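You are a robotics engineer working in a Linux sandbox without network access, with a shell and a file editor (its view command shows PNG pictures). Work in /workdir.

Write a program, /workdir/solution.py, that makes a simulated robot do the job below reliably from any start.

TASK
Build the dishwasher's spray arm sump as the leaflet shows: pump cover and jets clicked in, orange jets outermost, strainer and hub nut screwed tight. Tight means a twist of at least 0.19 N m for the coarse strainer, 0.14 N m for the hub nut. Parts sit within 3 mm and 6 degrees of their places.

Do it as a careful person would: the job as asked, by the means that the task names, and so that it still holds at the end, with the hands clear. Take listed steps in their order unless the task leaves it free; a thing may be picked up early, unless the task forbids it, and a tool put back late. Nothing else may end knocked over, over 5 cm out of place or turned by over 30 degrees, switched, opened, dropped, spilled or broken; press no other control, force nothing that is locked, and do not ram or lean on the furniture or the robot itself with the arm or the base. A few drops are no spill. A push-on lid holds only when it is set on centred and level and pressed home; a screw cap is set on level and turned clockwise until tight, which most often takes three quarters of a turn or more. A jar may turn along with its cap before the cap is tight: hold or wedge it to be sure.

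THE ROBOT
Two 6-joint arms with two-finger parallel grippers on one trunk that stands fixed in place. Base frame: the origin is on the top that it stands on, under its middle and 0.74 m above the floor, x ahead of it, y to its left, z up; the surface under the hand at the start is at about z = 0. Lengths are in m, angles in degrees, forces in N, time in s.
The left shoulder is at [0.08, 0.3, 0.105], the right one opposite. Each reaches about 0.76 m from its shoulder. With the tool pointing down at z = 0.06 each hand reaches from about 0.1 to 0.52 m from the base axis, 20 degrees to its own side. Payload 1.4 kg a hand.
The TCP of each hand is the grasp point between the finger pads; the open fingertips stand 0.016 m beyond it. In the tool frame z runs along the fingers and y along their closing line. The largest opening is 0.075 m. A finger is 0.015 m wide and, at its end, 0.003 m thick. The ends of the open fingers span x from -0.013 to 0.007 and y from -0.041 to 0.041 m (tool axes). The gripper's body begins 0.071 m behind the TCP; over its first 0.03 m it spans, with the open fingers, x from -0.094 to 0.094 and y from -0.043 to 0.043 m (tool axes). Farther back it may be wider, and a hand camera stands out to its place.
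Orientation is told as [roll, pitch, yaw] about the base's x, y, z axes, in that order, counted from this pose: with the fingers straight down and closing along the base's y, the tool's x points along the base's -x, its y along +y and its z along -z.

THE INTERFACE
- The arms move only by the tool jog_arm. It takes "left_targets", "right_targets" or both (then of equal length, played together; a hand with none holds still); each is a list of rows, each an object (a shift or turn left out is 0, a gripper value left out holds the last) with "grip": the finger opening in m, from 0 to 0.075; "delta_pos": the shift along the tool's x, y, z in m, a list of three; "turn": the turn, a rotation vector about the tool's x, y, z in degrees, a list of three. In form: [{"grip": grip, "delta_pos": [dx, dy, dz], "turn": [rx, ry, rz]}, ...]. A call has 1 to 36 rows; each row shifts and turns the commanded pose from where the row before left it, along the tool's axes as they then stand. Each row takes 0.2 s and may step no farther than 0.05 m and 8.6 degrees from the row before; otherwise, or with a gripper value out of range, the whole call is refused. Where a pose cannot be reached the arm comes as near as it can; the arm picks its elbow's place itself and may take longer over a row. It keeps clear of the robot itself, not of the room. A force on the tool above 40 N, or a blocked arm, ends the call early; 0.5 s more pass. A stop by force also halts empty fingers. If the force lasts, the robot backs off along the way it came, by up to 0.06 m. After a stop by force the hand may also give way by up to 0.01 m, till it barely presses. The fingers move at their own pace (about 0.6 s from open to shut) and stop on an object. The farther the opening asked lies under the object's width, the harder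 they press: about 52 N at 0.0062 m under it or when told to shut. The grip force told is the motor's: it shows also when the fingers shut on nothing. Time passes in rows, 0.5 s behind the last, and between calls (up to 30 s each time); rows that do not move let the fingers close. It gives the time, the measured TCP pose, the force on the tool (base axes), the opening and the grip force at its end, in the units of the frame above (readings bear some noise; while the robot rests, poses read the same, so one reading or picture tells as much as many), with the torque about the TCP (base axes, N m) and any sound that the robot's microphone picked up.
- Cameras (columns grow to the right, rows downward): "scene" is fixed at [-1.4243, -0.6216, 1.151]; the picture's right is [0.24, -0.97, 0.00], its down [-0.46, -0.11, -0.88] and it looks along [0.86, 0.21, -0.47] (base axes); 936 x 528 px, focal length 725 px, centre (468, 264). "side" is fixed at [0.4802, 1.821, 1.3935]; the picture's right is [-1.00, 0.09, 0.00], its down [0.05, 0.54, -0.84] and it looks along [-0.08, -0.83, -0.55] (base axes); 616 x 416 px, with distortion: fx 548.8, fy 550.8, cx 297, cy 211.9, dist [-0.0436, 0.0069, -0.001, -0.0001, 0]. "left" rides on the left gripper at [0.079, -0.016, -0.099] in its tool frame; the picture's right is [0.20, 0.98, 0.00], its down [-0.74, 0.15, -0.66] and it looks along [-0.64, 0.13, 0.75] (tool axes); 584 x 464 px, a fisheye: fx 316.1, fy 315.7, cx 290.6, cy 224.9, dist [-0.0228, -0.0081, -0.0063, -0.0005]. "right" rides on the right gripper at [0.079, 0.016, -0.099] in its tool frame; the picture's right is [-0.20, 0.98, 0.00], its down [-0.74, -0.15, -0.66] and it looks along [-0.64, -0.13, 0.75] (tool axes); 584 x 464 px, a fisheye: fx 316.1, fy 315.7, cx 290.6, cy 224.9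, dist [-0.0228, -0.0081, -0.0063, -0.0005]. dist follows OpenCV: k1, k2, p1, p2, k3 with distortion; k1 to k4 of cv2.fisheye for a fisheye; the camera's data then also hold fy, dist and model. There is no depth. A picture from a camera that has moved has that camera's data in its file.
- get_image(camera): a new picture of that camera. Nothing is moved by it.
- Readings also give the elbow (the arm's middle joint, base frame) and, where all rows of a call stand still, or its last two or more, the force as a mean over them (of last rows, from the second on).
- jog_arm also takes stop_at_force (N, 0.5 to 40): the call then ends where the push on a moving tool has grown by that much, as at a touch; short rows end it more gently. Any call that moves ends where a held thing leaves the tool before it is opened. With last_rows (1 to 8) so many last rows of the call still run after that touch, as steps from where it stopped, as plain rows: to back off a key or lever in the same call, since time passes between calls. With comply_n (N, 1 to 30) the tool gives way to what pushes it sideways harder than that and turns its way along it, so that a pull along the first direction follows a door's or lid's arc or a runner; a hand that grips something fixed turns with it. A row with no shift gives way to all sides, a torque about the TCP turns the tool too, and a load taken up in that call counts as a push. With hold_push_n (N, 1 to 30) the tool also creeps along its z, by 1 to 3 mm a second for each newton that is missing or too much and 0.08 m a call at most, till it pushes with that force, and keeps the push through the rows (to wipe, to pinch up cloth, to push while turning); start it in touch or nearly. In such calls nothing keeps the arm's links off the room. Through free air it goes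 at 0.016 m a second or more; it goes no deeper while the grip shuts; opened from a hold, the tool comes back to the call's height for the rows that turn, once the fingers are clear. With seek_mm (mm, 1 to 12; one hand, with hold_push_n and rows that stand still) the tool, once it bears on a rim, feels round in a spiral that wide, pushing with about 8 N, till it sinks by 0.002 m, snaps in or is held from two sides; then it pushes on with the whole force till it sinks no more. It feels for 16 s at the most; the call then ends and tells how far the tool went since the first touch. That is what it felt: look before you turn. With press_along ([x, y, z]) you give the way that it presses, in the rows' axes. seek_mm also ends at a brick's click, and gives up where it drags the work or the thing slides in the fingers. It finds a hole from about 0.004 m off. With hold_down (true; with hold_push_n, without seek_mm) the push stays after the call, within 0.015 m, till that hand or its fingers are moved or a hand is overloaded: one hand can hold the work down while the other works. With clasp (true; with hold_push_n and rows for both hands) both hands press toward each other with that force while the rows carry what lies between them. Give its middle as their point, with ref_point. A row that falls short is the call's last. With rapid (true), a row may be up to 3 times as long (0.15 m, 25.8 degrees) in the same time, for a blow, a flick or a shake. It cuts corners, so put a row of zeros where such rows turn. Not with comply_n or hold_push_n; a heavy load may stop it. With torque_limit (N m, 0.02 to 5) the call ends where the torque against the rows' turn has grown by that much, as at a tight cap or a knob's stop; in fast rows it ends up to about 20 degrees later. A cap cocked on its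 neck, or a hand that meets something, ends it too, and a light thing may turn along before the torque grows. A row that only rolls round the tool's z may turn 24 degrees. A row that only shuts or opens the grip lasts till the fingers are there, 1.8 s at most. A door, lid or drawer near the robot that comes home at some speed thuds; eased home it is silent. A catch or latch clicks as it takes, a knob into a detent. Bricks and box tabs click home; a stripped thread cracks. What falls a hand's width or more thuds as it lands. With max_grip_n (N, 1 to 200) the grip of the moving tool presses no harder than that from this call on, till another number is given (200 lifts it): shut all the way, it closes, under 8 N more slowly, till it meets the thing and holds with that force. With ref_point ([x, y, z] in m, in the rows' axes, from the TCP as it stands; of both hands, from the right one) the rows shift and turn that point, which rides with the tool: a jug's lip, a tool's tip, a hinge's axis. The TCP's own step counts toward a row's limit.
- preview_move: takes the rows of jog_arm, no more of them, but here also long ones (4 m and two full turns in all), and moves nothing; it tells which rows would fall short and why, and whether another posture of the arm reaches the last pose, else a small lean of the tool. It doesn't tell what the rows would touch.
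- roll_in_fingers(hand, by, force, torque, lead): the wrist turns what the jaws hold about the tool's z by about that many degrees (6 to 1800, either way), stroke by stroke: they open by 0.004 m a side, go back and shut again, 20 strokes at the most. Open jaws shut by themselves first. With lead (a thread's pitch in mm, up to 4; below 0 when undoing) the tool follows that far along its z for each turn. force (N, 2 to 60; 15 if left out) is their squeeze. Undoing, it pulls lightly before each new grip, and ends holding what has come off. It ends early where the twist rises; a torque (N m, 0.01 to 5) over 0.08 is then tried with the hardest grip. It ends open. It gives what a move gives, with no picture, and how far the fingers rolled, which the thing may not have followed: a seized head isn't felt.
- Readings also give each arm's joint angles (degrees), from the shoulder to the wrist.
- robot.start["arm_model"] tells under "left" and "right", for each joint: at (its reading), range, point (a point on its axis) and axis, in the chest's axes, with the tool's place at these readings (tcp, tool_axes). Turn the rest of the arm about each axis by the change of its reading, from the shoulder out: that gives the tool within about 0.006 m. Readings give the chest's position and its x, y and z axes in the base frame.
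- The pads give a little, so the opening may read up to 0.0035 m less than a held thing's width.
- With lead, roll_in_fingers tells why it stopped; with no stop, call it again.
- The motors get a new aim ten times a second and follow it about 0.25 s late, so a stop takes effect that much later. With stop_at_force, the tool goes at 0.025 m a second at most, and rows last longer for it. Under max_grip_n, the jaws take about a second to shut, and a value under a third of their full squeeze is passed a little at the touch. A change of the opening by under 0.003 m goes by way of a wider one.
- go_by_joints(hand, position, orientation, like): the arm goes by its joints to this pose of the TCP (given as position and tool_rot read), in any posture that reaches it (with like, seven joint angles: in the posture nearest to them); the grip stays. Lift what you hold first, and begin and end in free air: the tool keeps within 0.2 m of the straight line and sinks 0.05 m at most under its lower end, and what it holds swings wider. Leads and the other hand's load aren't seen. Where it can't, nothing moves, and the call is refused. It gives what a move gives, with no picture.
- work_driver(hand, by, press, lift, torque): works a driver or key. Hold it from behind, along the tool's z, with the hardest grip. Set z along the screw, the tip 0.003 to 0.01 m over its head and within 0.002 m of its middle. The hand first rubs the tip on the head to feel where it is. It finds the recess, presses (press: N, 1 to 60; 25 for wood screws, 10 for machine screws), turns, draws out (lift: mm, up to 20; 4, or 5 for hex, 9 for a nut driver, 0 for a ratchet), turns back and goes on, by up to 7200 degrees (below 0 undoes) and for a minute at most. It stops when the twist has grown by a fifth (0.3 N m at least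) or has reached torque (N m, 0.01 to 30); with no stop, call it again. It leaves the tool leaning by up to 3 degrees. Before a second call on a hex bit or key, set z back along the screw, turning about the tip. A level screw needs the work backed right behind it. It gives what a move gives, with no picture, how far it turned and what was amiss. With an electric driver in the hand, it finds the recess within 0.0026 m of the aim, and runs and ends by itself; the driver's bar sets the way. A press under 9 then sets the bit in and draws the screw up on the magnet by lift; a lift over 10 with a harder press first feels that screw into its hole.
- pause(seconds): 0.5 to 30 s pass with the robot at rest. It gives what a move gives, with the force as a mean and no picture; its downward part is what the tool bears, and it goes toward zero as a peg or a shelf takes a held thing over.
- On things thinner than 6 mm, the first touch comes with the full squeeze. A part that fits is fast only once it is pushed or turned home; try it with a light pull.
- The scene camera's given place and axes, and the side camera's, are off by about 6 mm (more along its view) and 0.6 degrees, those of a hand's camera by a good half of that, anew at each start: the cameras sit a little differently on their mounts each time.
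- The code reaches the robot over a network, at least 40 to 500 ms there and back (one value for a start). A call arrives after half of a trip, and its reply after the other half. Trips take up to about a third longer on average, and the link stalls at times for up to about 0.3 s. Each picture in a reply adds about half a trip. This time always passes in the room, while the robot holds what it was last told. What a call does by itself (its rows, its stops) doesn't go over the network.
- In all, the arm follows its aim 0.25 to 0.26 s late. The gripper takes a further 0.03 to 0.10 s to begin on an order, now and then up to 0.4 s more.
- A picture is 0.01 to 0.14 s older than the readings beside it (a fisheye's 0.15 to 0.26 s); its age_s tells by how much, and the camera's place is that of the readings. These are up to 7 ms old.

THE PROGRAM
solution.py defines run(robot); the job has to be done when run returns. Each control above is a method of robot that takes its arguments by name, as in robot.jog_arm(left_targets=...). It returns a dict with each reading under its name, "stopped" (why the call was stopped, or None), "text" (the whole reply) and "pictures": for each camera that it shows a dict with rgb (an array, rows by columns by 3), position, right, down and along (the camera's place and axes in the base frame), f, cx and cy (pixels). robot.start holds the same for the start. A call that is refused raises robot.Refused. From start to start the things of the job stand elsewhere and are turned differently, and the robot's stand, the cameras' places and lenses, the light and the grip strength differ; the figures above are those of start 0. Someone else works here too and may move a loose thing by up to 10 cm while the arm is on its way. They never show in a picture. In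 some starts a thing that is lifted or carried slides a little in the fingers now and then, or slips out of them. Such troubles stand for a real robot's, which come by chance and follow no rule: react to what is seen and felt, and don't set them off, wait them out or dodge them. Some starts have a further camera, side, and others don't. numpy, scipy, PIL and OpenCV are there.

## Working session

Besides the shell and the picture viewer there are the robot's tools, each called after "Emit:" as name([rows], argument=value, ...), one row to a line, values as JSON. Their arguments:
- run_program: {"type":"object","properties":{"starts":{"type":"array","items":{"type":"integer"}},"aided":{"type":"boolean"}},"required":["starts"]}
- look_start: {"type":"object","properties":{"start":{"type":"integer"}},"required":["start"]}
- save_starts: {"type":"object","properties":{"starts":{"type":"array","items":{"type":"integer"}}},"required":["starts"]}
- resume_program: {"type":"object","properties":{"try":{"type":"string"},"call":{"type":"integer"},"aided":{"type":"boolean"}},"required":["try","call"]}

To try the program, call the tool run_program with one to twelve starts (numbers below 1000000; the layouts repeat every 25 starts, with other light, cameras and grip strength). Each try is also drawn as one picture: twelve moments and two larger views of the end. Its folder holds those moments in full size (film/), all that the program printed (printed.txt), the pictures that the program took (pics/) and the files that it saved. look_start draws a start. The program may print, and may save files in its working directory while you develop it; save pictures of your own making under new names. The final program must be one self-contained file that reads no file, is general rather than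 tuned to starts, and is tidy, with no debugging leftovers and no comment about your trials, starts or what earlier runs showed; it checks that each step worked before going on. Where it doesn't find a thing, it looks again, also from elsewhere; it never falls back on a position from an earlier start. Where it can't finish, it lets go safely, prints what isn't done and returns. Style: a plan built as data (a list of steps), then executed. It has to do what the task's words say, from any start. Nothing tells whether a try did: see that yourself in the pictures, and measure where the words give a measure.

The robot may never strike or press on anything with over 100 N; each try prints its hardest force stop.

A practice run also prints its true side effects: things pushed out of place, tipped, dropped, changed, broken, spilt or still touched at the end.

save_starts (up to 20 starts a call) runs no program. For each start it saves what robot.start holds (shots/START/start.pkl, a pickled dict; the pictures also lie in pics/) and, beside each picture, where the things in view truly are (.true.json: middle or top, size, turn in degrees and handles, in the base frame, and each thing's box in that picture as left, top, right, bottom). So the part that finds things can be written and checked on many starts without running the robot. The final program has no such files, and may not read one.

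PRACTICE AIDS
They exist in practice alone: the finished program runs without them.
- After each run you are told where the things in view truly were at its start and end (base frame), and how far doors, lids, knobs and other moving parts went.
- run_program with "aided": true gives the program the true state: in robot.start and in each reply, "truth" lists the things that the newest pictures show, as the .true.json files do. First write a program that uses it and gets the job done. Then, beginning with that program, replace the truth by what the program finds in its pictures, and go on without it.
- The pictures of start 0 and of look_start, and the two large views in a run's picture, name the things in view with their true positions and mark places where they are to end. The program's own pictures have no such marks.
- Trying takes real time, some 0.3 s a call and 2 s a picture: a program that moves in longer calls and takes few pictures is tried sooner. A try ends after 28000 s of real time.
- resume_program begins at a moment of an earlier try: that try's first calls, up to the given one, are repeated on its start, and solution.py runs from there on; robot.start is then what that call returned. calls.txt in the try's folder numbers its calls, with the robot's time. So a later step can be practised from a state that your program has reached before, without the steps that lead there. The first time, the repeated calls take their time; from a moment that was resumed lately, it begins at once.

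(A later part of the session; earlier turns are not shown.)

```bash
cd /workdir && cat src/l_hand.py src/i_kinds.py
```

```text
from k_bench import *  # DEV


# ---------------------------------------------------------------- handling parts

BACK = frame(-Z * 0.03)
STROKE, RUN_UP, WRIST_FRICTION = -180, 4, 0.13


class Hand:
    """Rates grasps, and picks up, carries, pushes, turns and lets go of parts."""

    def __init__(self, arm, bench):
        self.arm, self.bench = arm, bench
        self.grasped, self.misses = None, []

    # -- what the hand can do

    def rate(self, tools, pinch, room, rise=0):
        """How well the hand fits at each of these poses; minus infinity where it does not."""
        _, first, copies = np.unique(np.rint(tools.reshape(-1, 16) * 1e4).astype(int), axis=0,
                                     return_index=True, return_inverse=True)
        poses = tools.reshape(-1, 4, 4)[first]
        slack = np.min([self.arm.chain.slack(each)
                        for each in (poses, poses @ BACK, shifted(poses, Z * rise))], axis=0)
        fits = (slack > SLACK) & (poses[:, 2, 2] < -0.3)
        poses, opened, shut = poses[fits], self.arm.points(pinch.opening), self.arm.points(pinch.width)
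        ends = [points[points[:, 2] > TIP - 0.012] for points in (opened, shut)]
        tips = room.clearance(poses, np.vstack(ends))
        body = np.minimum(room.clearance(poses, opened[opened[:, 2] <= TIP - 0.012]),
                          room.clearance(poses @ BACK, opened))
        ease = np.minimum(body, 13) + np.minimum(tips, 6) + np.minimum(slack[fits], 14) / 2
        upright = -poses[:, 2, 2] - np.abs(poses[:, 2, 1])
        score = np.full(len(fits), -np.inf)
        for miss in self.misses:
            near = np.linalg.norm(poses[:, :3, 3] - miss[:3, 3], axis=1) < 0.025
            ease -= 20 * (near & ((poses[:, :3, :3] * miss[:3, :3]).sum((1, 2)) > 2.8))
        score[fits] = np.where((tips >= 0) & (body >= 2), np.maximum(20 + ease + 12 * upright, 1), -np.inf)
        return score[copies.ravel()].reshape(tools.shape[:-2])

    def stroke(self, tools, pinch, room, pivot, degrees):
        """By how many of so many degrees the hand can turn about an upright axis from each pose."""
        count = int(np.ceil(abs(degrees) / 15))
        turns = np.array([turn_about(pivot, Z * angle) for angle in np.linspace(0, degrees, count + 1)[1:]])
        fits = np.isfinite(self.rate(turns[:, None] @ tools, pinch, room))
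        return np.cumprod(fits, axis=0).sum(0) * abs(degrees) / count

    # -- moving

    def go(self, poses, **options):
        done = self.arm.follow(poses, **options)
        self.check_grip()
        if not done:
            raise Trouble("the arm was stopped: " + str(self.arm.reply["stopped"]))

    def move(self, goal, step=0.01, **options):
        self.go(straight(self.arm.pose, goal, step), **options)

    def check_grip(self):
        bench, thing = self.bench, self.bench.held
        if thing and self.arm.opening < bench.pinch.width - 0.006:
            bench.held = None
            raise Trouble(f"the {thing.kind.name} has left the fingers")

    def settle(self, goal, point, within):
        """Creeps to a goal near by, till the readings put a point of the hand there, or nearly."""
        for attempt in range(8):
            miss = self.arm.miss(goal, point, within)
            say('  miss', miss * np.repeat(within, (2, 1, 2, 1)) * [1000, 1000, 1000, 1, 1, 1], 'way', self.arm.way, 'fr', self.arm.friction * 10)  # DEV
            if np.abs(miss).max() < 1.15 ** attempt:
                return True
            self.arm.nudge(goal, point, within)
            self.check_grip()
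            if self.arm.strained():
                self.arm.ease()
                return False
        return False

    def travel(self, goal, opening=None):
        arm, bench = self.arm, self.bench
        points = arm.points(opening)
        if bench.held:
            points = np.vstack([points, carry(bench.hold, np.vstack(bench.held.kind.pieces))])
        path = arm.route(goal, bench.room(), points)
        if path is None:
            raise Trouble("there is no clear way for the hand")
        self.go(path, grip=opening)

    # -- handling

    def see(self, thing, view, shift, yaw):
        if not self.bench.sight(thing, view, shift, yaw):
            raise Trouble(f"the {thing.kind.name} is not where it was")

    def grasp(self, thing, pinch, tool, rung=6):
        """Goes to a part, looks where it is by now, and shuts the jaws on it."""
        arm, bench = self.arm, self.bench
        say('grasp', thing.kind.name, 'width', pinch.width * 1000, 'tool z', (thing.pose @ tool)[:3, 2] * 100, 'joints', arm.chain.solve(thing.pose @ tool))  # DEV
        ladder = arm.ladder(thing.pose @ tool @ BACK)
        self.travel(ladder[min(len(ladder) - 1, rung)], pinch.opening)
        view = bench.look(thing)
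        bench.check_unmoved(view, thing)
        self.see(thing, view, 0.004, 4)
        if rung:
            self.move(thing.pose @ tool @ frame(-Z * 0.022), 0.015)
            self.see(thing, bench.look(thing), 0.002, 2)
        self.settle(thing.pose @ tool @ frame(-Z * 0.018), Z * TIP, (0.002, 0.006, 3, 4))
        self.move(thing.pose @ tool @ frame(-Z * 0.004), 0.005)
        self.shut(thing, pinch, tool)

    def shut(self, thing, pinch, tool):
        """Brings the fingers round a part and shuts them. A grasp that fails is shunned afterwards."""
        arm, bench = self.arm, self.bench
        self.misses.append(thing.pose @ tool)
        for _ in range(2):
            bench.sight(thing, bench.look(thing), 0.001, 1, 0.0005)
            if self.settle(thing.pose @ tool, Z * TIP, (0.0015, 0.0012, 2, 3)):
                break
            self.move(arm.pose @ frame(-Z * 0.008), 0.004, free=False)
            self.settle(thing.pose @ tool @ frame(-Z * 0.01), Z * TIP, (0.0015, 0.003, 2, 3))
        else:
            raise Trouble(f"the fingers do not get round the {thing.kind.name}")
        arm.grip(0, thing.kind.squeeze)
        if not -0.005 < arm.opening - pinch.width < 0.003:
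            arm.grip(pinch.opening)
            raise Trouble(f"the jaws have not shut on the {thing.kind.name}")
        self.misses.pop()
        self.grasped = thing.pose
        bench.take(thing, pinch, tool[:3, 1])

    def pick(self, thing, pinch, tool):
        self.grasp(thing, pinch, tool)
        thing.placed = False
        self.move(shifted(self.arm.pose, Z * 0.015), 0.006, free=False)
        self.bench.look()

    def lay(self, pose, wary=True):
        """Sets the held part down on the table or the board."""
        arm, bench = self.arm, self.bench
        self.travel(shifted(pose, Z * 0.03) @ inverse(bench.hold))
        if wary:
            bench.check_unmoved(bench.look())
        self.move(shifted(pose, Z * 0.008) @ inverse(bench.hold), 0.006)
        bench.look()
        for height in (0.004, -0.001):
            arm.nudge(shifted(pose, Z * height) @ inverse(bench.hold), bench.hold[:3, 3], (0.004, 0.001, 2, 6),
                      free=height > 0)
        self.let_go()

    def seek(self, force):
        """Feels round for the hole under the held part, and presses the part into it."""
        arm = self.arm
        down = -arm.pose[2, :3]
        if arm.send([], rest=10, hold_push_n=force, press_along=down.tolist(), seek_mm=3):
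            arm.lost_aim()
            if arm.follow(straight(arm.pose, shifted(arm.pose, -Z * 0.005), 0.002), free=False, stop_at_force=1):
                arm.aim = arm.solve(shifted(arm.pose, -Z * 0.012))
        self.check_grip()

    def orbit(self, pivot, degrees, step=5, sink=0):
        """The poses of the hand as it turns about an upright axis."""
        start = shifted(self.arm.pose, -Z * sink)
        return [turn_about(pivot, Z * angle) @ start
                for angle in np.linspace(0, degrees, int(abs(degrees) / step) + 2)]

    def twist(self, pivot, degrees, torque):
        """Screws the held part on by up to so many degrees. Tells if it has come tight.

        The hand turns fast while the thread runs free, and else creeps. The part is tight when the
        twist beyond the wrist's friction is well over the torque, or stays over it as the hand goes on.
        """
        arm, path = self.arm, self.orbit(pivot, degrees, 2, 0.003)
        done = straining = 0
        while done < len(path) - 1:
            ahead = 2 if straining == 0 else 1
            self.go(path[done + 1:done + ahead + 1], free=False, rest=2)
            done += ahead
            twist = arm.torque[2] - WRIST_FRICTION
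            say('   TW cmd', bearing(path[min(done, len(path) - 1)][:3, 1]), 'got', bearing(arm.pose[:3, 1]), 'Tz', float(arm.torque[2]), 'w', arm.opening * 1000)  # DEV
            straining = straining + 1 if twist > 0.8 * torque else 0
            if twist > 2.2 * torque or (straining > 20 and twist > 1.3 * torque):
                return True
            if not straining and done < len(path) - 1:
                if arm.follow(path[:done:-2][::-1], free=False, torque_limit=0.2):
                    done = len(path)
                else:
                    done = int(np.argmin([gap(arm.pose, pose)[1] for pose in path]))
                self.check_grip()
                say('  TW stroke', degrees, 'Tz', float(arm.torque[2]), 'left', gap(arm.pose, path[-1])[1], 'z', (arm.pose @ self.bench.hold)[2, 3] * 1000)  # DEV
        return False

    def release(self):
        arm, bench = self.arm, self.bench
        bench.held.pose, bench.held = arm.pose @ bench.hold, None
        arm.drift.shaken(0.001)
        arm.ease(0.8)
        arm.grip(bench.pinch.opening)

    def let_go(self):
        """Opens the jaws and draws them back, as far as the joints allow."""
        self.release()
        start, *path = self.arm.pose, *straight(self.arm.pose, self.arm.pose @ BACK, 0.008)
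        self.go([start] + [pose for pose in path if self.arm.chain.within(self.arm.solve(pose)) > 0])

    def push(self, thing, tool, degrees):
        """Swings a thing round its upright axis, by a touch of the fingertips from the side."""
        arm, bench, run_up = self.arm, self.bench, RUN_UP * np.sign(degrees)

        def tool_at(angle):
            return turn_about(thing.middle, Z * angle) @ thing.pose @ tool

        self.travel(arm.ladder(tool_at(-run_up))[:3][-1], POKE.opening)
        bench.sight(thing, bench.look(), 0.001, 1)
        self.move(tool_at(-run_up), 0.005)
        self.settle(tool_at(-run_up), Z * TIP, (0.002, 0.002, 3, 4))
        self.go([tool_at(angle) for angle in np.linspace(-run_up, degrees, int(abs(degrees) / 2) + 5)[1:]])
        self.move(tool_at(degrees - run_up), 0.004)

    def wind_back(self, pivot, degrees, pinch, tool):
        """Takes a fresh hold of a round part, so many degrees back from where the hand has turned it."""
        thing = self.bench.held
        self.release()
        thing.stand(pivot, bearing(self.grasped[:3, 0]))
        end = thing.pose @ tool
        self.go([turn_about(pivot, Z * angle) @ end for angle in np.linspace(degrees, 0, int(abs(degrees) / 7) + 2)])
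        self.shut(thing, pinch, tool)
from g_parts import *  # DEV
from f_arm import *  # DEV


# ---------------------------------------------------------------- kinds of things, and the plan

ALL_ROUND, ANY_LEAN = range(0, 360, 15), range(-180, 180, 5)


class Pinch:
    """A place to hold a part by, in mm: the point between the pads, the width there, and how far the
    fingertips pass it. The yaws and leans of the hand are those that the part's own body allows.
    The cost tells how much it is shunned."""

    def __init__(self, centre, width, depth, yaws=ALL_ROUND, leans=ANY_LEAN, cost=0):
        self.centre, self.width, self.cost = np.array(centre) * MM, width * MM, cost
        self.opening, self.all_round = min(OPEN, 1.15 * self.width + 0.011), yaws is ALL_ROUND
        self.yaw, lean = np.array(list(product(yaws, leans))).T
        turns = about(2, self.yaw) @ FINGERS_DOWN @ about(1, -lean)
        self.tools = frame(self.centre, turns) @ frame(Z * (depth * MM - TIP))

    def narrow(self):
        """The same pinch for a tight spot: the jaws open less."""
        twin = copy(self)
        twin.opening, twin.cost = self.width + 0.007, self.cost + 12
        return twin


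@dataclass(eq=False)
class Kind:
    """Seen from above it is a patch of paint, of such half sizes and so high. It may come to rest
    at any of its tilts, and may be set down at any of its lays. The period is the turn about its
    own axis after which it looks the same, 0 if it is round. A snug thing, once placed, has no play."""
    name: str
    shape: Shape
    patch: tuple = ()
    pinches: tuple = ()
    squeeze: float = 30
    tilts: tuple = (0,)
    lays: tuple = (0,)
    period: float = 0
    snug: bool = False

    def __post_init__(self):
        self.pieces = [np.vstack([piece, filled(piece, 0.012)]) for piece in self.shape.pieces()
                       if self.pinches]
        corners = np.vstack(self.shape.pieces())
        self.corners, self.height = corners, corners[:, 2].max()
        self.middle = Z * self.height / 2

    def resting(self, spot, turns):
        """The poses, so turned, in which its middle is above the spot and it reaches down to it."""
        drop = ((self.corners - self.middle) @ turns[..., 2, :, None]).min(-2)
        return frame(spot - turns @ self.middle - Z * drop, turns)


@dataclass(eq=False)
class Thing:
    kind: Kind
    pose: np.ndarray
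    placed: bool = False

    @property
    def solid(self):
        return self.kind.shape, self.pose

    @property
    def middle(self):
        return carry(self.pose, self.kind.middle)

    def stand(self, axis, yaw):
        """Takes it to stand upright on an upright axis, as high as it was."""
        foot = np.append(axis[:2], self.middle[2]) - self.kind.middle
        self.pose = frame(foot, about(2, yaw))


TUB = Kind("tub", tub_shape(), (GREY, (80, 125), 55), period=360, snug=True)
JIG, BEHIND = Kind("board", board_shape(), snug=True), Kind("back", behind_board_shape())
CUP = Kind("cup", cup_shape(), (GREY, (26,), 85))
BOTTLE = Kind("bottle", bottle_shape(), (BLACK, (12,), 108))
VALVE = Kind("check valve", valve_shape(), (RED, (10,), 20), [Pinch((0, 0, 22), 19.3, 3)], 20,
             (0, 90), (50, 70, 90), snug=True)
IMPELLER = Kind("impeller", impeller_shape(), (GREEN, (17,), 10), [
    Pinch((0, 0, 19.5), 14, 3, leans=range(-55, 96, 5)),
    Pinch((0, 0, 2), 34.5, 3, cost=8)], 20, (0, 35, 115, 180), (0, 15, 30, 45, 115), snug=True)
COVER = Kind("pump cover", cover_shape(), (WHITE, (28,), 22), [Pinch((0, 0, 16), 55.2, 6)], 40,
             (0, 90, 180), (0, 20, 90, 105), snug=True)
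SCREEN = Kind("steel screen", screen_shape(), (GREY, (119, 74), 8), [
    Pinch((13.2, -30.3, 16), 50, 6, (90, 270), range(-35, 41, 5)),
    Pinch((13.2, -30.3, 16), 10, 6, (0, 180), range(-35, 41, 5))], 200, period=360)
FILTER = Kind("fine filter", filter_shape(), (YELLOW, (29,), 55), [Pinch((0, 0, 55), 56.1, 4)], 30,
              (0, 90), (0, 90))
STRAINER = Kind("coarse strainer", strainer_shape(), (BLACK, (28,), 35), [
    Pinch((0, 0, 54), 11.2, 5, (0, 180), range(-45, 66, 5)),
    Pinch((0, 0, 54), 41.2, 5, (90, 270), range(-45, 66, 5)),
    Pinch((0, 0, 41.7), 55.4, 5)], 40, (0, 84), (0, 12, 84), 180)
WASHER = Kind("thrust washer", washer_shape(), (WHITE, (16,), 8), [Pinch((0, 0, 2), 32.2, 3)], 20)
SPRAY_ARM = Kind("spray arm", spray_arm_shape(), (WHITE, (148, 18), 14), [
    Pinch((x, 0, 10.5), width, 4, (0, 180), range(-40, 46, 5), abs(x) / 6)
    for x, width in ((0, 44.2), (-72, 37.4), (72, 37.4), (-112, 33), (112, 33))], 200, period=180)
POKE = Pinch((112, 0, 9.5), 0, 0, leans=range(-45, 46, 5))
NUT = Kind("hub nut", nut_shape(), (BLACK, (17,), 15), [Pinch((0, 0, 12), 32.2, 4)], 40,
           (0, 90, 180), (0, 20, 90, 105, 118))
BLUE_JET, ORANGE_JET = (Kind(name, jet_shape(paint), (paint, (8,), 21), [Pinch((0, 0, 16), 15.4, 3)], 40,
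                             (0, 90), (50, 70, 90))
                        for name, paint in (("blue jet", BLUE), ("orange jet", ORANGE)))


@dataclass(eq=False)
class Step:
    """What is done with a part, and where its foot belongs, in mm in the frames of the things that
    it goes into. Heights are over that seat: at the gates the hand stops and looks, at the entry
    the part meets its hole, which has so much play, and under the depth it counts as in."""
    action: str
    kind: Kind
    seat: dict
    gates: tuple = ()
    entry: float = 0
    play: float = 1
    depth: float = 2.5
    yaws: tuple = ALL_ROUND
    rest: float = 0
    push: float = 6
    torque: float = 0

    def __str__(self):
        return f"{self.action} the {self.kind.name}"

    @property
    def rise(self):
        return (self.gates[1] - self.rest) * MM


def jet_steps(kind, hole):
    """A pair of jets, for which the spray arm must first lie about in line."""
    return [Step("align", SPRAY_ARM, HUB, yaws=(90,), play=7)] + [
        Step("click", kind, {SPRAY_ARM: (x, 0, 8.2)}, (32, 15), 8, 0.8, push=15) for x in (-hole, hole)]


HUB = {TUB: (*POST, SHOULDER + 5)}
PLAN = [
    Step("insert", VALVE, {TUB: (*VALVE_SEAT, 30.5)}, (38, 20), 13, 2),
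    Step("insert", IMPELLER, {TUB: (*PUMP, 26)}, (38, 20), 14),
    Step("click", COVER, {TUB: (*PUMP, 29)}, (44, 16), 7.5, push=18),
    Step("insert", SCREEN, {TUB: (0, 0, 68.7)}, (98, 52, 26), 6.5, 1.5, 3, yaws=(-90,)),
    Step("insert", FILTER, {TUB: (*WELL, 26), SCREEN: (-74, -10, -42.7)}, (72, 54), 46, 1.5),
    Step("screw", STRAINER, {FILTER: (0, 0, 22)}, (64, 47), 40, 2, 14, rest=6, torque=0.19),
    Step("insert", WASHER, {TUB: (*POST, SHOULDER + 1)}, (56, 40), 33, depth=7, rest=4),
    Step("insert", SPRAY_ARM, HUB, (52, 36), 29),
    Step("screw", NUT, {TUB: (*POST, 132)}, (36, 20), 12.8, depth=15, rest=12.3, torque=0.14),
    *jet_steps(BLUE_JET, JET_HOLES[0]),
    *jet_steps(BLUE_JET, JET_HOLES[1]),
    *jet_steps(ORANGE_JET, JET_HOLES[2]),
    Step("align", SPRAY_ARM, HUB, yaws=(90,), play=2.5),
]
```

```bash
cd /workdir && cat src/k_bench.py src/j_finding.py src/m_choosing.py
```

```text
from j_finding import *  # DEV


# ---------------------------------------------------------------- keeping track of things

LOOSE = [SCREEN, SPRAY_ARM, CUP, BOTTLE, FILTER, COVER, STRAINER, IMPELLER, VALVE, NUT, WASHER,
         *[BLUE_JET] * 4, *[ORANGE_JET] * 2]


class Bench:
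    """The things on the table and the one in the hand, as the hand's camera has seen them."""

    def __init__(self, arm, robot):
        self.arm, self.robot = arm, Thing(robot, np.eye(4), True)
        self.things = [self.robot] + [Thing(kind, np.eye(4), True) for kind in (TUB, JIG, BEHIND)]
        self.held = self.pinch = self.hold = self.first_hold = None
        self.located, self.alarms, self.match = False, 0, Match(None, 0, 0, None)

    def one(self, kind):
        return next(thing for thing in self.things if thing.kind is kind)

    def loose(self):
        return [thing for thing in self.things if not thing.placed and thing is not self.held]

    def jets(self):
        return [thing for thing in self.things if thing.kind in (BLUE_JET, ORANGE_JET) and thing.placed]

    def solids(self, *without):
        return [thing.solid for thing in self.things if thing not in (*without, self.held)]

    def screens(self, *without):
        return [(Group(self.solids(self.one(BEHIND), *without)), np.eye(4))]

    def room(self, *without):
        return Room(self.solids(*without))

    def put(self, thing, pose):
        for jet in self.jets() if thing.kind is SPRAY_ARM else ():
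            jet.pose = pose @ inverse(thing.pose) @ jet.pose
        thing.pose = pose

    # -- the hand and what it holds

    def look(self, *unsure):
        """Takes a picture, and from it learns how the held part sits and where the hand is."""
        arm, view = self.arm, self.arm.picture()
        if self.held:
            self.see_hold(view)
            view.free = view.beside(carry(self.hold, piece) for piece in self.held.kind.pieces)
        view.pose = arm.pose @ arm.mount
        before, match = arm.pose, Match(np.eye(4), 0, 0, 0)  # DEV
        if self.located:
            marks = [thing for thing in self.things if thing not in (*unsure, self.held)
                     and (thing.kind.snug if thing.placed else thing.kind.pinches and not self.held)]
            scene = Group([thing.solid for thing in marks], self.solids(*marks))
            match = self.match = search(view, scene, np.eye(4), 1.5 * arm.drift.ways(), keep=2)
            if match.count > 30 and match.support > (0.4 if match.count > 100 else 0.5):
                arm.correct(inverse(match.pose) @ arm.pose, match.spread)
        view.pose = arm.pose @ arm.mount
        if self.held:
            self.held.pose = arm.pose @ self.hold
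        n = devlog.view(view, self, match)  # DEV
        say('  look', n, match.support, int(match.count), 'moved', (arm.pose - before)[:3, 3] * 1000, spin_of(arm.pose @ inverse(before)), 'resid', (inverse(match.pose) @ before - arm.pose)[:3, 3] * 1000, devlog.truth(arm, self.held))  # DEV
        return view

    def take(self, thing, pinch, closing):
        """The jaws have shut on a part; they have centred it and turned it square to the pads."""
        hold = inverse(self.arm.pose) @ thing.pose
        centre = carry(hold, pinch.centre)
        hold = shifted(turn_about(centre, swing(hold[:3, :3] @ closing, Y)) @ hold, -Y * centre[1])
        self.held, self.pinch, self.hold, self.first_hold = thing, pinch, hold, hold

    def see_hold(self, view):
        """Sees how the part sits in the fingers. It takes clear signs to believe that it has slid."""
        shape, centre = self.held.kind.shape, carry(self.first_hold, self.pinch.centre)
        others = [(Group(self.solids()), inverse(self.arm.pose))]
        first = self.first_hold
        match = refine([view], shape, first, freedom(centre, (0.001, 0.0004, 0.001), 0.5), others)
        for turn, gain, support in ((1.5, 3, 0.5), (12, 6, 0.62)):
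            slid = search(view, shape, first, freedom(centre, (0.006, 0.0006, 0.006), (1, turn, 1)), others)
            if slid.count > 1.15 * match.count + gain and slid.support > max(match.support, support):
                match, self.first_hold = slid, slid.pose
                say('  SLID', turn, (slid.pose - first)[:3, 3] * 1000, spin_of(slid.pose @ inverse(first)))  # DEV
        say('  hold', match.support, int(match.count), slid.support, int(slid.count), 'centre', carry(match.pose, self.pinch.centre) * 1000, 'turn', spin_of(match.pose @ inverse(self.first_hold)))  # DEV
        if match.support > 0.3:
            self.hold = match.pose

    # -- the things

    def sight(self, thing, view, shift, yaw, rise=0.001):
        """Brings a thing's pose up to date, if the view shows it within these bounds."""
        tilt = 0.2 if angle_between(thing.pose[:3, 2], Z) < 3 else 1.5
        ways = np.vstack([freedom(thing.middle, (shift, shift, rise), (tilt, tilt, yaw)),
                          self.arm.drift.ways()])
        match = search(view, thing.kind.shape, thing.pose, ways, self.screens(thing))
        say('  sight', thing.kind.name, match.support, int(match.count), 'by', (carry(match.pose, thing.kind.middle) - thing.middle) * 1000, spin_of(match.pose @ inverse(thing.pose)), 'at', carry(match.pose, thing.kind.middle) * 1000, devlog.truth(self.arm, thing))  # DEV
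        seen = match.support > 0.4 and match.count > 10
        if seen:
            self.put(thing, match.pose)
        return seen

    def check_unmoved(self, view, *without):
        """Makes sure that the sump and the loose things in view are where they were last seen."""
        if self.match.support < 0.28 and self.match.count > 100 * self.match.support:
            raise Trouble("the sump has been moved")
        for thing in self.loose() if self.alarms < 3 else ():
            if thing not in without and np.linalg.norm(thing.middle - view.eye) < 0.3:
                ways = freedom(thing.middle, 0.003, 1)
                match = refine([view], *thing.solid, ways, self.screens(thing), (6, 3, 1.5))
                if match.support < 0.2 and match.count > 30 * match.support:
                    self.alarms += 1
                    say('  unmoved?', thing.kind.name, match.support, match.count, thing.middle * 1000)  # DEV
                    raise Trouble(f"the {thing.kind.name} has been moved")

    def locate_sump(self, view):
        """Finds the sump, with all that is built into it, wherever the latest view shows it."""
        last = self.one(TUB).pose
        into, stays = inverse(last), (self.robot, self.one(BEHIND) if self.located else None)
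        built = [thing for thing in self.things if thing.placed and thing not in stays]
        sump = Group(*([(thing.kind.shape, into @ thing.pose) for thing in built if thing.kind.snug == snug]
                       for snug in (True, False)))
        pose = find_sump(view, sump, self.arm.drift.ways(), last if self.located else None)
        if pose is not None and pose is not last:
            for thing in built:
                thing.pose = pose @ into @ thing.pose
            self.arm.drift.shaken(0.003)
            self.located = True
        return pose is not None

    def confirm(self, thing, views):
        """Tells if several views together show a thing where it was, and brings it up to date."""
        others = self.screens(thing)
        match = refine(best_views(views, thing.kind, thing.pose, others), *thing.solid,
                       freedom(thing.middle, 0.002, 2), others)
        say('  confirm', thing.kind.name, match.support, int(match.count), (carry(match.pose, thing.kind.middle) - thing.middle) * 1000)  # DEV
        if match.support > 0.54 and match.count > 20:
            self.put(thing, match.pose)
            return True
        return False

    def missing(self):
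        kinds = list(LOOSE)
        for thing in self.things:
            if thing.kind in kinds:
                kinds.remove(thing.kind)
        return kinds

    def floor(self, top):
        """How high each cell of the grid lies, up to the top; below zero where no part can be fetched."""
        self.robot.pose = screw(self.arm.drift.state[:6])
        floor = np.minimum(Room([thing.solid for thing in self.things if thing.placed]).height(GRID), top)
        barred = Room([self.robot.solid, self.one(BEHIND).solid]).height(GRID) > 0
        return np.where(barred | (np.linalg.norm(GRID - self.arm.chain.base, axis=-1) > 0.68), -MM, floor)

    def find_loose(self, views, in_sump=False, kinds=None):
        """Looks in the views for all that is missing: beside the tub, or else in it."""
        floor = self.floor(1 if in_sump else BOARD * MM)
        unmasked = (self.robot.kind, JIG, BEHIND, *((TUB, SCREEN, SPRAY_ARM) if in_sump else ()))
        for kind in kinds or self.missing():
            known = Group([thing.solid for thing in self.things if thing is not self.held and not (
                thing.placed and thing.kind in unmasked)]).pieces()
            pose = find(views, kind, floor, known, self.screens())
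            if pose is not None:
                self.things.append(Thing(kind, pose))
                say('   ', devlog.truth(self.arm, self.things[-1], True))  # DEV

    def find_turn(self, thing, view):
        """Finds how far a placed thing has swung round on its axis. Tells if the view shows it."""
        ways = np.vstack([freedom(thing.middle, 0.001, (0.2, 0.2, 5)), self.arm.drift.ways()])
        match = max((refine([view], thing.kind.shape, turn_about(thing.middle, Z * yaw) @ thing.pose, ways,
                            self.screens(thing, *self.jets()), (8, 6, 4, 3, 2, 1.5))
                     for yaw in range(-90, 90, 6)), key=merit)
        say('  turn', match.support, int(match.count), bearing(match.pose[:3, 0]), devlog.truth(self.arm, thing))  # DEV
        seen = match.support > 0.4 and match.count > 40
        if seen:
            yaw = bearing(match.pose[:3, 0]) - bearing(thing.pose[:3, 0])
            self.put(thing, turn_about(thing.middle, Z * yaw) @ thing.pose)
        return seen
from i_kinds import *  # DEV
from devlog import say  # DEV


# ---------------------------------------------------------------- finding things

CELL = 0.0025
GRID = np.stack(np.meshgrid(np.arange(0.05, 0.68, CELL), np.arange(-0.8, 0.45, CELL), 0), -1)[:, :, 0]


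def stains(views, paint, points, known):
    """For each point, the share of the views that see the paint there; near ones count more."""
    stained, seen = 0, 0.5
    for view in views:
        sight, clear = view.eye - points, view.beside(known)
        weight = np.abs(sight[..., 2]) / (sight ** 2).sum(-1) ** 2
        masks = sample(np.dstack([clear, clear & view.stain(paint)]).astype(np.float32), view.project(points))
        stained, seen = stained + weight * masks[..., 1], seen + weight * masks[..., 0]
    return (stained / seen).astype(np.float32)


def patch_filter(sizes, yaw):
    """Weighs a round or oblong patch against the band around it."""
    band = 6 + min(sizes) / 3
    reach = int((np.linalg.norm(sizes) + band) * MM / CELL) + 1
    cells = np.stack(np.meshgrid(*[np.arange(-reach, reach + 1)] * 2), -1) * CELL / MM @ about(2, yaw)[:2, :2]
    outside = (np.abs(cells) - sizes).max(-1) if len(sizes) == 2 else np.hypot(*cells.T) - sizes[0]
    inside, around = outside <= 0, (outside > 2) & (outside <= band)
    return inside / inside.sum() - 1.5 * around / around.sum()


def spots(views, kind, floor, known=()):
    """Places and yaws at which the views show a patch like that of this kind, the likeliest first.
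    The floor tells the height of each cell, and is below zero where nothing is sought."""
    paint, sizes, height = kind.patch
    shares = stains(views, paint, GRID + Z * (floor[..., None] + height * MM), known)
    yaws = range(0, 180, 6) if len(sizes) == 2 else [0]
    fits = np.array([cv2.filter2D(shares, -1, patch_filter(sizes, yaw), borderType=cv2.BORDER_CONSTANT)
                     for yaw in yaws])
    best = fits.max(0) * (floor >= 0)
    while best.max() > 0.1:
        cell = np.unravel_index(best.argmax(), best.shape)
        say('   spot', kind.name, float(best.max()), GRID[cell] * 1000, yaws[fits[:, cell[0], cell[1]].argmax()])  # DEV
        yield GRID[cell] + Z * floor[cell], yaws[fits[:, cell[0], cell[1]].argmax()]
        best[np.linalg.norm(GRID - GRID[cell], axis=-1) < (min(sizes) + 8) * MM] = 0


def best_views(views, kind, pose, others, count=3):
    def worth(view):
        return len(view.visible(kind.shape, pose, others).point) / np.linalg.norm(view.eye - pose[:3, 3]) ** 2
    return sorted(views, key=worth)[-count:]


def merit(match):
    return match.count * (1 - 0.4 / max(match.support, 0.01))


def identify(views, kind, spot, yaw, others):
    """The best match among the ways in which a thing of this kind can lie on the spot."""
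    views = best_views(views, kind, kind.resting(spot, about(2, yaw)), others)
    step = 45 if len(kind.patch[1]) == 1 else 180
    matches = []
    for tilt in kind.tilts:
        turns = [about(2, toward) @ about(1, tilt) @ about(2, yaw + own)
                 for toward in (range(0, 360, 30) if tilt % 180 else [0])
                 for own in range(0, kind.period or 1, step)]
        for pose in kind.resting(spot + Z * 0.003, np.array(turns)):
            ways = freedom(carry(pose, kind.middle), 0.005, (8, 8, 12 if step < 90 or tilt else 3))
            matches.append(refine(views, kind.shape, pose, ways, others, (8, 6, 4, 3, 2, 1.5)))
        say('     tilt', tilt, [(round(merit(m)), round(m.support, 2), round(angle_between(m.pose[:3, 2], Z))) for m in sorted(matches[-len(turns):], key=merit)[::-1][:3]].__repr__().replace('np.float64', ''))  # DEV
    return max(matches, key=merit)


def find(views, kind, floor, known, others):
    """Where a thing of this kind lies beside the known pieces, or None."""
    matches = []
    for spot, yaw in islice(spots(views, kind, floor, known), 8):
        match = identify(views, kind, spot, yaw, others)
        if match.support > 0.54 and match.count > 20:
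            matches.append(match)
            if match.support > 0.65:
                break
    say('  find', kind.name, [x for m in matches for x in (m.support * 100, m.count, *carry(m.pose, kind.middle) * 1000, angle_between(m.pose[:3, 2], Z))])  # DEV
    return max(matches, key=merit).pose if matches else None


def find_sump(view, sump, ways, last=None):
    """Where the sump stands, as far as a view that may be off in these ways tells, or None.
    If it was seen before, it is sought there, and then as far around as it can have been pushed."""
    guesses = [frame(spot, about(2, yaw + turn))
               for spot, yaw in islice(spots([view], TUB, np.zeros(GRID.shape[:2])), 3) for turn in (0, 180)]
    if last is not None:
        pushes = sorted(product(np.arange(-4, 5) * 0.025, np.arange(-4, 5) * 0.025, [0]), key=np.linalg.norm)
        guesses = [last, *(guess for guess in guesses if gap(guess, last)[0] < 0.13 and gap(guess, last)[1] < 45),
                   *shifted(last, pushes[:61])]
    places = []
    for guess in guesses:
        free = np.vstack([freedom(guess[:3, 3], (0.012, 0.012, 0), (0, 0, 4)) * (guess is not last), ways])
        match = search(view, sump, guess, free, keep=3)
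        say('  sump', guess is last, match.support, int(match.count), match.pose[:3, 3] * 1000, bearing(match.pose[:3, 0]))  # DEV
        if match.support > 0.46 and match.count > (90 if last is not None else 250):
            amounts = np.linalg.lstsq(free.T, twist_of(match.pose @ inverse(guess)), rcond=None)[0]
            pose = last if guess is last else screw(amounts[:6] @ free[:6]) @ guess
            places.append((match.count * (1.15 if guess is last else 1), pose))
            if match.support > 0.55:
                break
    return max(places, key=lambda place: place[0], default=(0, None))[1]
from l_hand import *  # DEV


# ---------------------------------------------------------------- choosing grasps

def both_ends(here, there):
    return np.minimum(here, there) + (here + there) / 4


class Planner:
    """Chooses how to hold a part, so that it can be taken from where it lies to where it goes."""

    def __init__(self, hand):
        self.hand, self.bench = hand, hand.bench

    def seats(self, step):
        turns = about(2, np.array(step.yaws))
        seats = [self.bench.one(kind).pose @ frame(np.array(at) * MM, turns) for kind, at in step.seat.items()]
        return frame(np.mean(seats, axis=0)[:, :3, 3], seats[0][:, :3, :3])

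    def rate_seats(self, step, tools, pinch, room):
        """For each yaw of the seat and each of these grasps, how well the part can be set in."""
        seats = self.seats(step)
        free = room.clearance(shifted(seats, Z * step.gates[0] * MM), np.vstack(step.kind.pieces)) >= 9
        score = np.full((len(seats), len(tools)), -np.inf)
        score[free] = self.hand.rate(shifted(seats[free], Z * step.rest * MM)[:, None] @ tools, pinch, room, step.rise)
        return score

    def grasps(self, thing, room):
        """For each of its pinches, the grasps by which a part can be picked up, with their ratings."""
        if thing is self.bench.held:
            yield self.bench.pinch, inverse(self.bench.hold)[None], np.array([60])
            return
        for wide in thing.kind.pinches:
            for pinch in (wide, wide.narrow()):
                here = self.hand.rate(thing.pose @ pinch.tools, pinch, room, 0.015)
                if (here > 0).any():
                    yield pinch, pinch.tools[here > 0], np.maximum(here[here > 0] - pinch.cost, 1)
                if (here > 0).mean() > 0.05:
                    break

    def best_grasp(self, thing, step):
        """The pinch and the hand's pose on the part that suit both ends of its way, or None."""
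        room, options = self.bench.room(thing), []
        for pinch, tools, here in self.grasps(thing, room):
            there = self.rate_seats(step, tools, pinch, room).max(0)
            score = both_ends(here, there)
            options.append((score.max(), pinch, tools[score.argmax()]))
            say('  option', pinch.width * 1000, len(tools), (there > 0).sum(), here[score.argmax()], there[score.argmax()])  # DEV
        score, *grasp = max(options, key=lambda option: option[0], default=(0,))
        return grasp if score > 0 else None

    def free_spots(self, room):
        """A few level places within easy reach that lie far from all things and from each other."""
        heights = room.height(GRID)
        away = GRID - self.hand.arm.chain.base
        level = (cv2.dilate(heights, None) == cv2.erode(heights, None)) & (heights < (BOARD + 1) * MM)
        space = cv2.distanceTransform(level.astype(np.uint8), cv2.DIST_L2, 5) * CELL
        space *= (np.abs(np.linalg.norm(away, axis=-1) - 0.32) < 0.12) & (np.abs(bearing(away) - 10) < 60)
        for _ in range(4):
            cell = np.unravel_index(space.argmax(), space.shape)
            if space[cell] > 0.035:
                yield GRID[cell] + Z * heights[cell]
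            space[np.linalg.norm(GRID - GRID[cell], axis=-1) < 0.09] = 0

    def best_lay(self, thing, step):
        """How to set a part down anew: whether it can then be taken to its seat, the pose to set
        it down in, and the grasp for that."""
        kind, room, options = thing.kind, self.bench.room(thing), []
        grasps, toward = list(self.grasps(thing, room)), about(2, np.array(ALL_ROUND))
        onward = [(pinch, pinch.tools[pinch.yaw % 180 == 0]) for pinch in kind.pinches if pinch.all_round]
        onward = [(pinch, tools[self.rate_seats(step, tools, pinch, room).max(0) > 0]) for pinch, tools in onward]
        for spot, tilt in product(self.free_spots(room), {sign * lay for lay in kind.lays for sign in (-1, 1)}):
            settled = np.sign(tilt) * min(kind.tilts, key=lambda rest: abs(rest - 90)) * (abs(tilt) > 45)
            lying = kind.resting(spot, toward @ about(1, settled))
            helps = np.full(len(lying), settled == 0)
            for pinch, tools in onward if settled else ():
                helps |= (self.hand.rate(lying[:, None] @ tools, pinch, room, 0.015) > 35).any(1)
            worth = 100 * helps - 0.4 * abs(tilt - settled) - 0.1 * abs(settled)
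            for pinch, tools, here in grasps:
                square = about(2, 90 - bearing(tools[:, :3, 1]))
                poses = kind.resting(spot, (toward @ about(1, tilt))[:, None] @ square)
                clear = room.clearance(shifted(poses[:, 0], Z * 0.008), np.vstack(kind.pieces)) >= 9
                score = both_ends(here, self.hand.rate(poses @ tools, pinch, room, 0.015))
                score = np.where(clear[:, None], score + worth[:, None], -np.inf)
                turn, grasp = np.unravel_index(score.argmax(), score.shape)
                options.append((score.max(), helps[turn], poses[turn, grasp], (pinch, tools[grasp])))
        score, *lay = max(options, key=lambda option: option[0], default=(0,))
        if score <= 0:
            raise Trouble(f"the {kind.name} cannot be taken hold of where it lies")
        say('  lay', score, lay[0], carry(lay[1], kind.middle) * 1000, 'axis', lay[1][:3, 2] * 100)  # DEV
        return lay

    def best_stroke(self, thing, pivot, degrees):
        """The grasp from which a seated part can be turned by the most of so many degrees."""
        room, options = self.bench.room(thing), []
        for pinch in thing.kind.pinches[:2]:
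            score = self.hand.rate(thing.pose @ pinch.tools, pinch, room)
            tools, score = pinch.tools[score > 0], score[score > 0]
            if len(tools):
                reach = self.hand.stroke(thing.pose @ tools, pinch, room, pivot, degrees)
                best = (reach + score).argmax()
                options.append((reach[best] + score[best], reach[best], pinch, tools[best]))
        _, reach, *grasp = max(options, key=lambda option: option[0], default=(0, 0))
        if not reach:
            raise Trouble(f"the hand has no room to turn the {thing.kind.name}")
        return reach * np.sign(degrees), grasp

    def best_push(self, thing, degrees):
        """Where the fingertips touch the spray arm's side, to swing it by the most of so many degrees."""
        hand, pivot, sense = self.hand, thing.middle, np.sign(degrees)
        points = carry(POKE.tools, hand.arm.points(POKE.opening))
        beside = np.where(points[..., 2] < thing.kind.height, sense * points[..., 1], -1).max(1)
        tools = shifted(POKE.tools, -Y * sense * (beside[:, None] + ARM_SIDE * MM))
        tools = np.vstack([tools, turn_about(np.zeros(3), Z * 180) @ tools])
        starts = turn_about(pivot, -Z * sense * RUN_UP) @ thing.pose @ tools
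        score = hand.rate(starts, POKE, self.bench.room(), 0.02)
        tools, score = tools[score > 0], score[score > 0]
        if len(tools):
            reach = hand.stroke(thing.pose @ tools, POKE, self.bench.room(thing, *self.bench.jets()), pivot, degrees)
            best = np.argmax((reach + score) * (reach > 0))
            if reach[best]:
                return tools[best], reach[best] * sense
        raise Trouble(f"the hand has no room to push the {thing.kind.name}")
```

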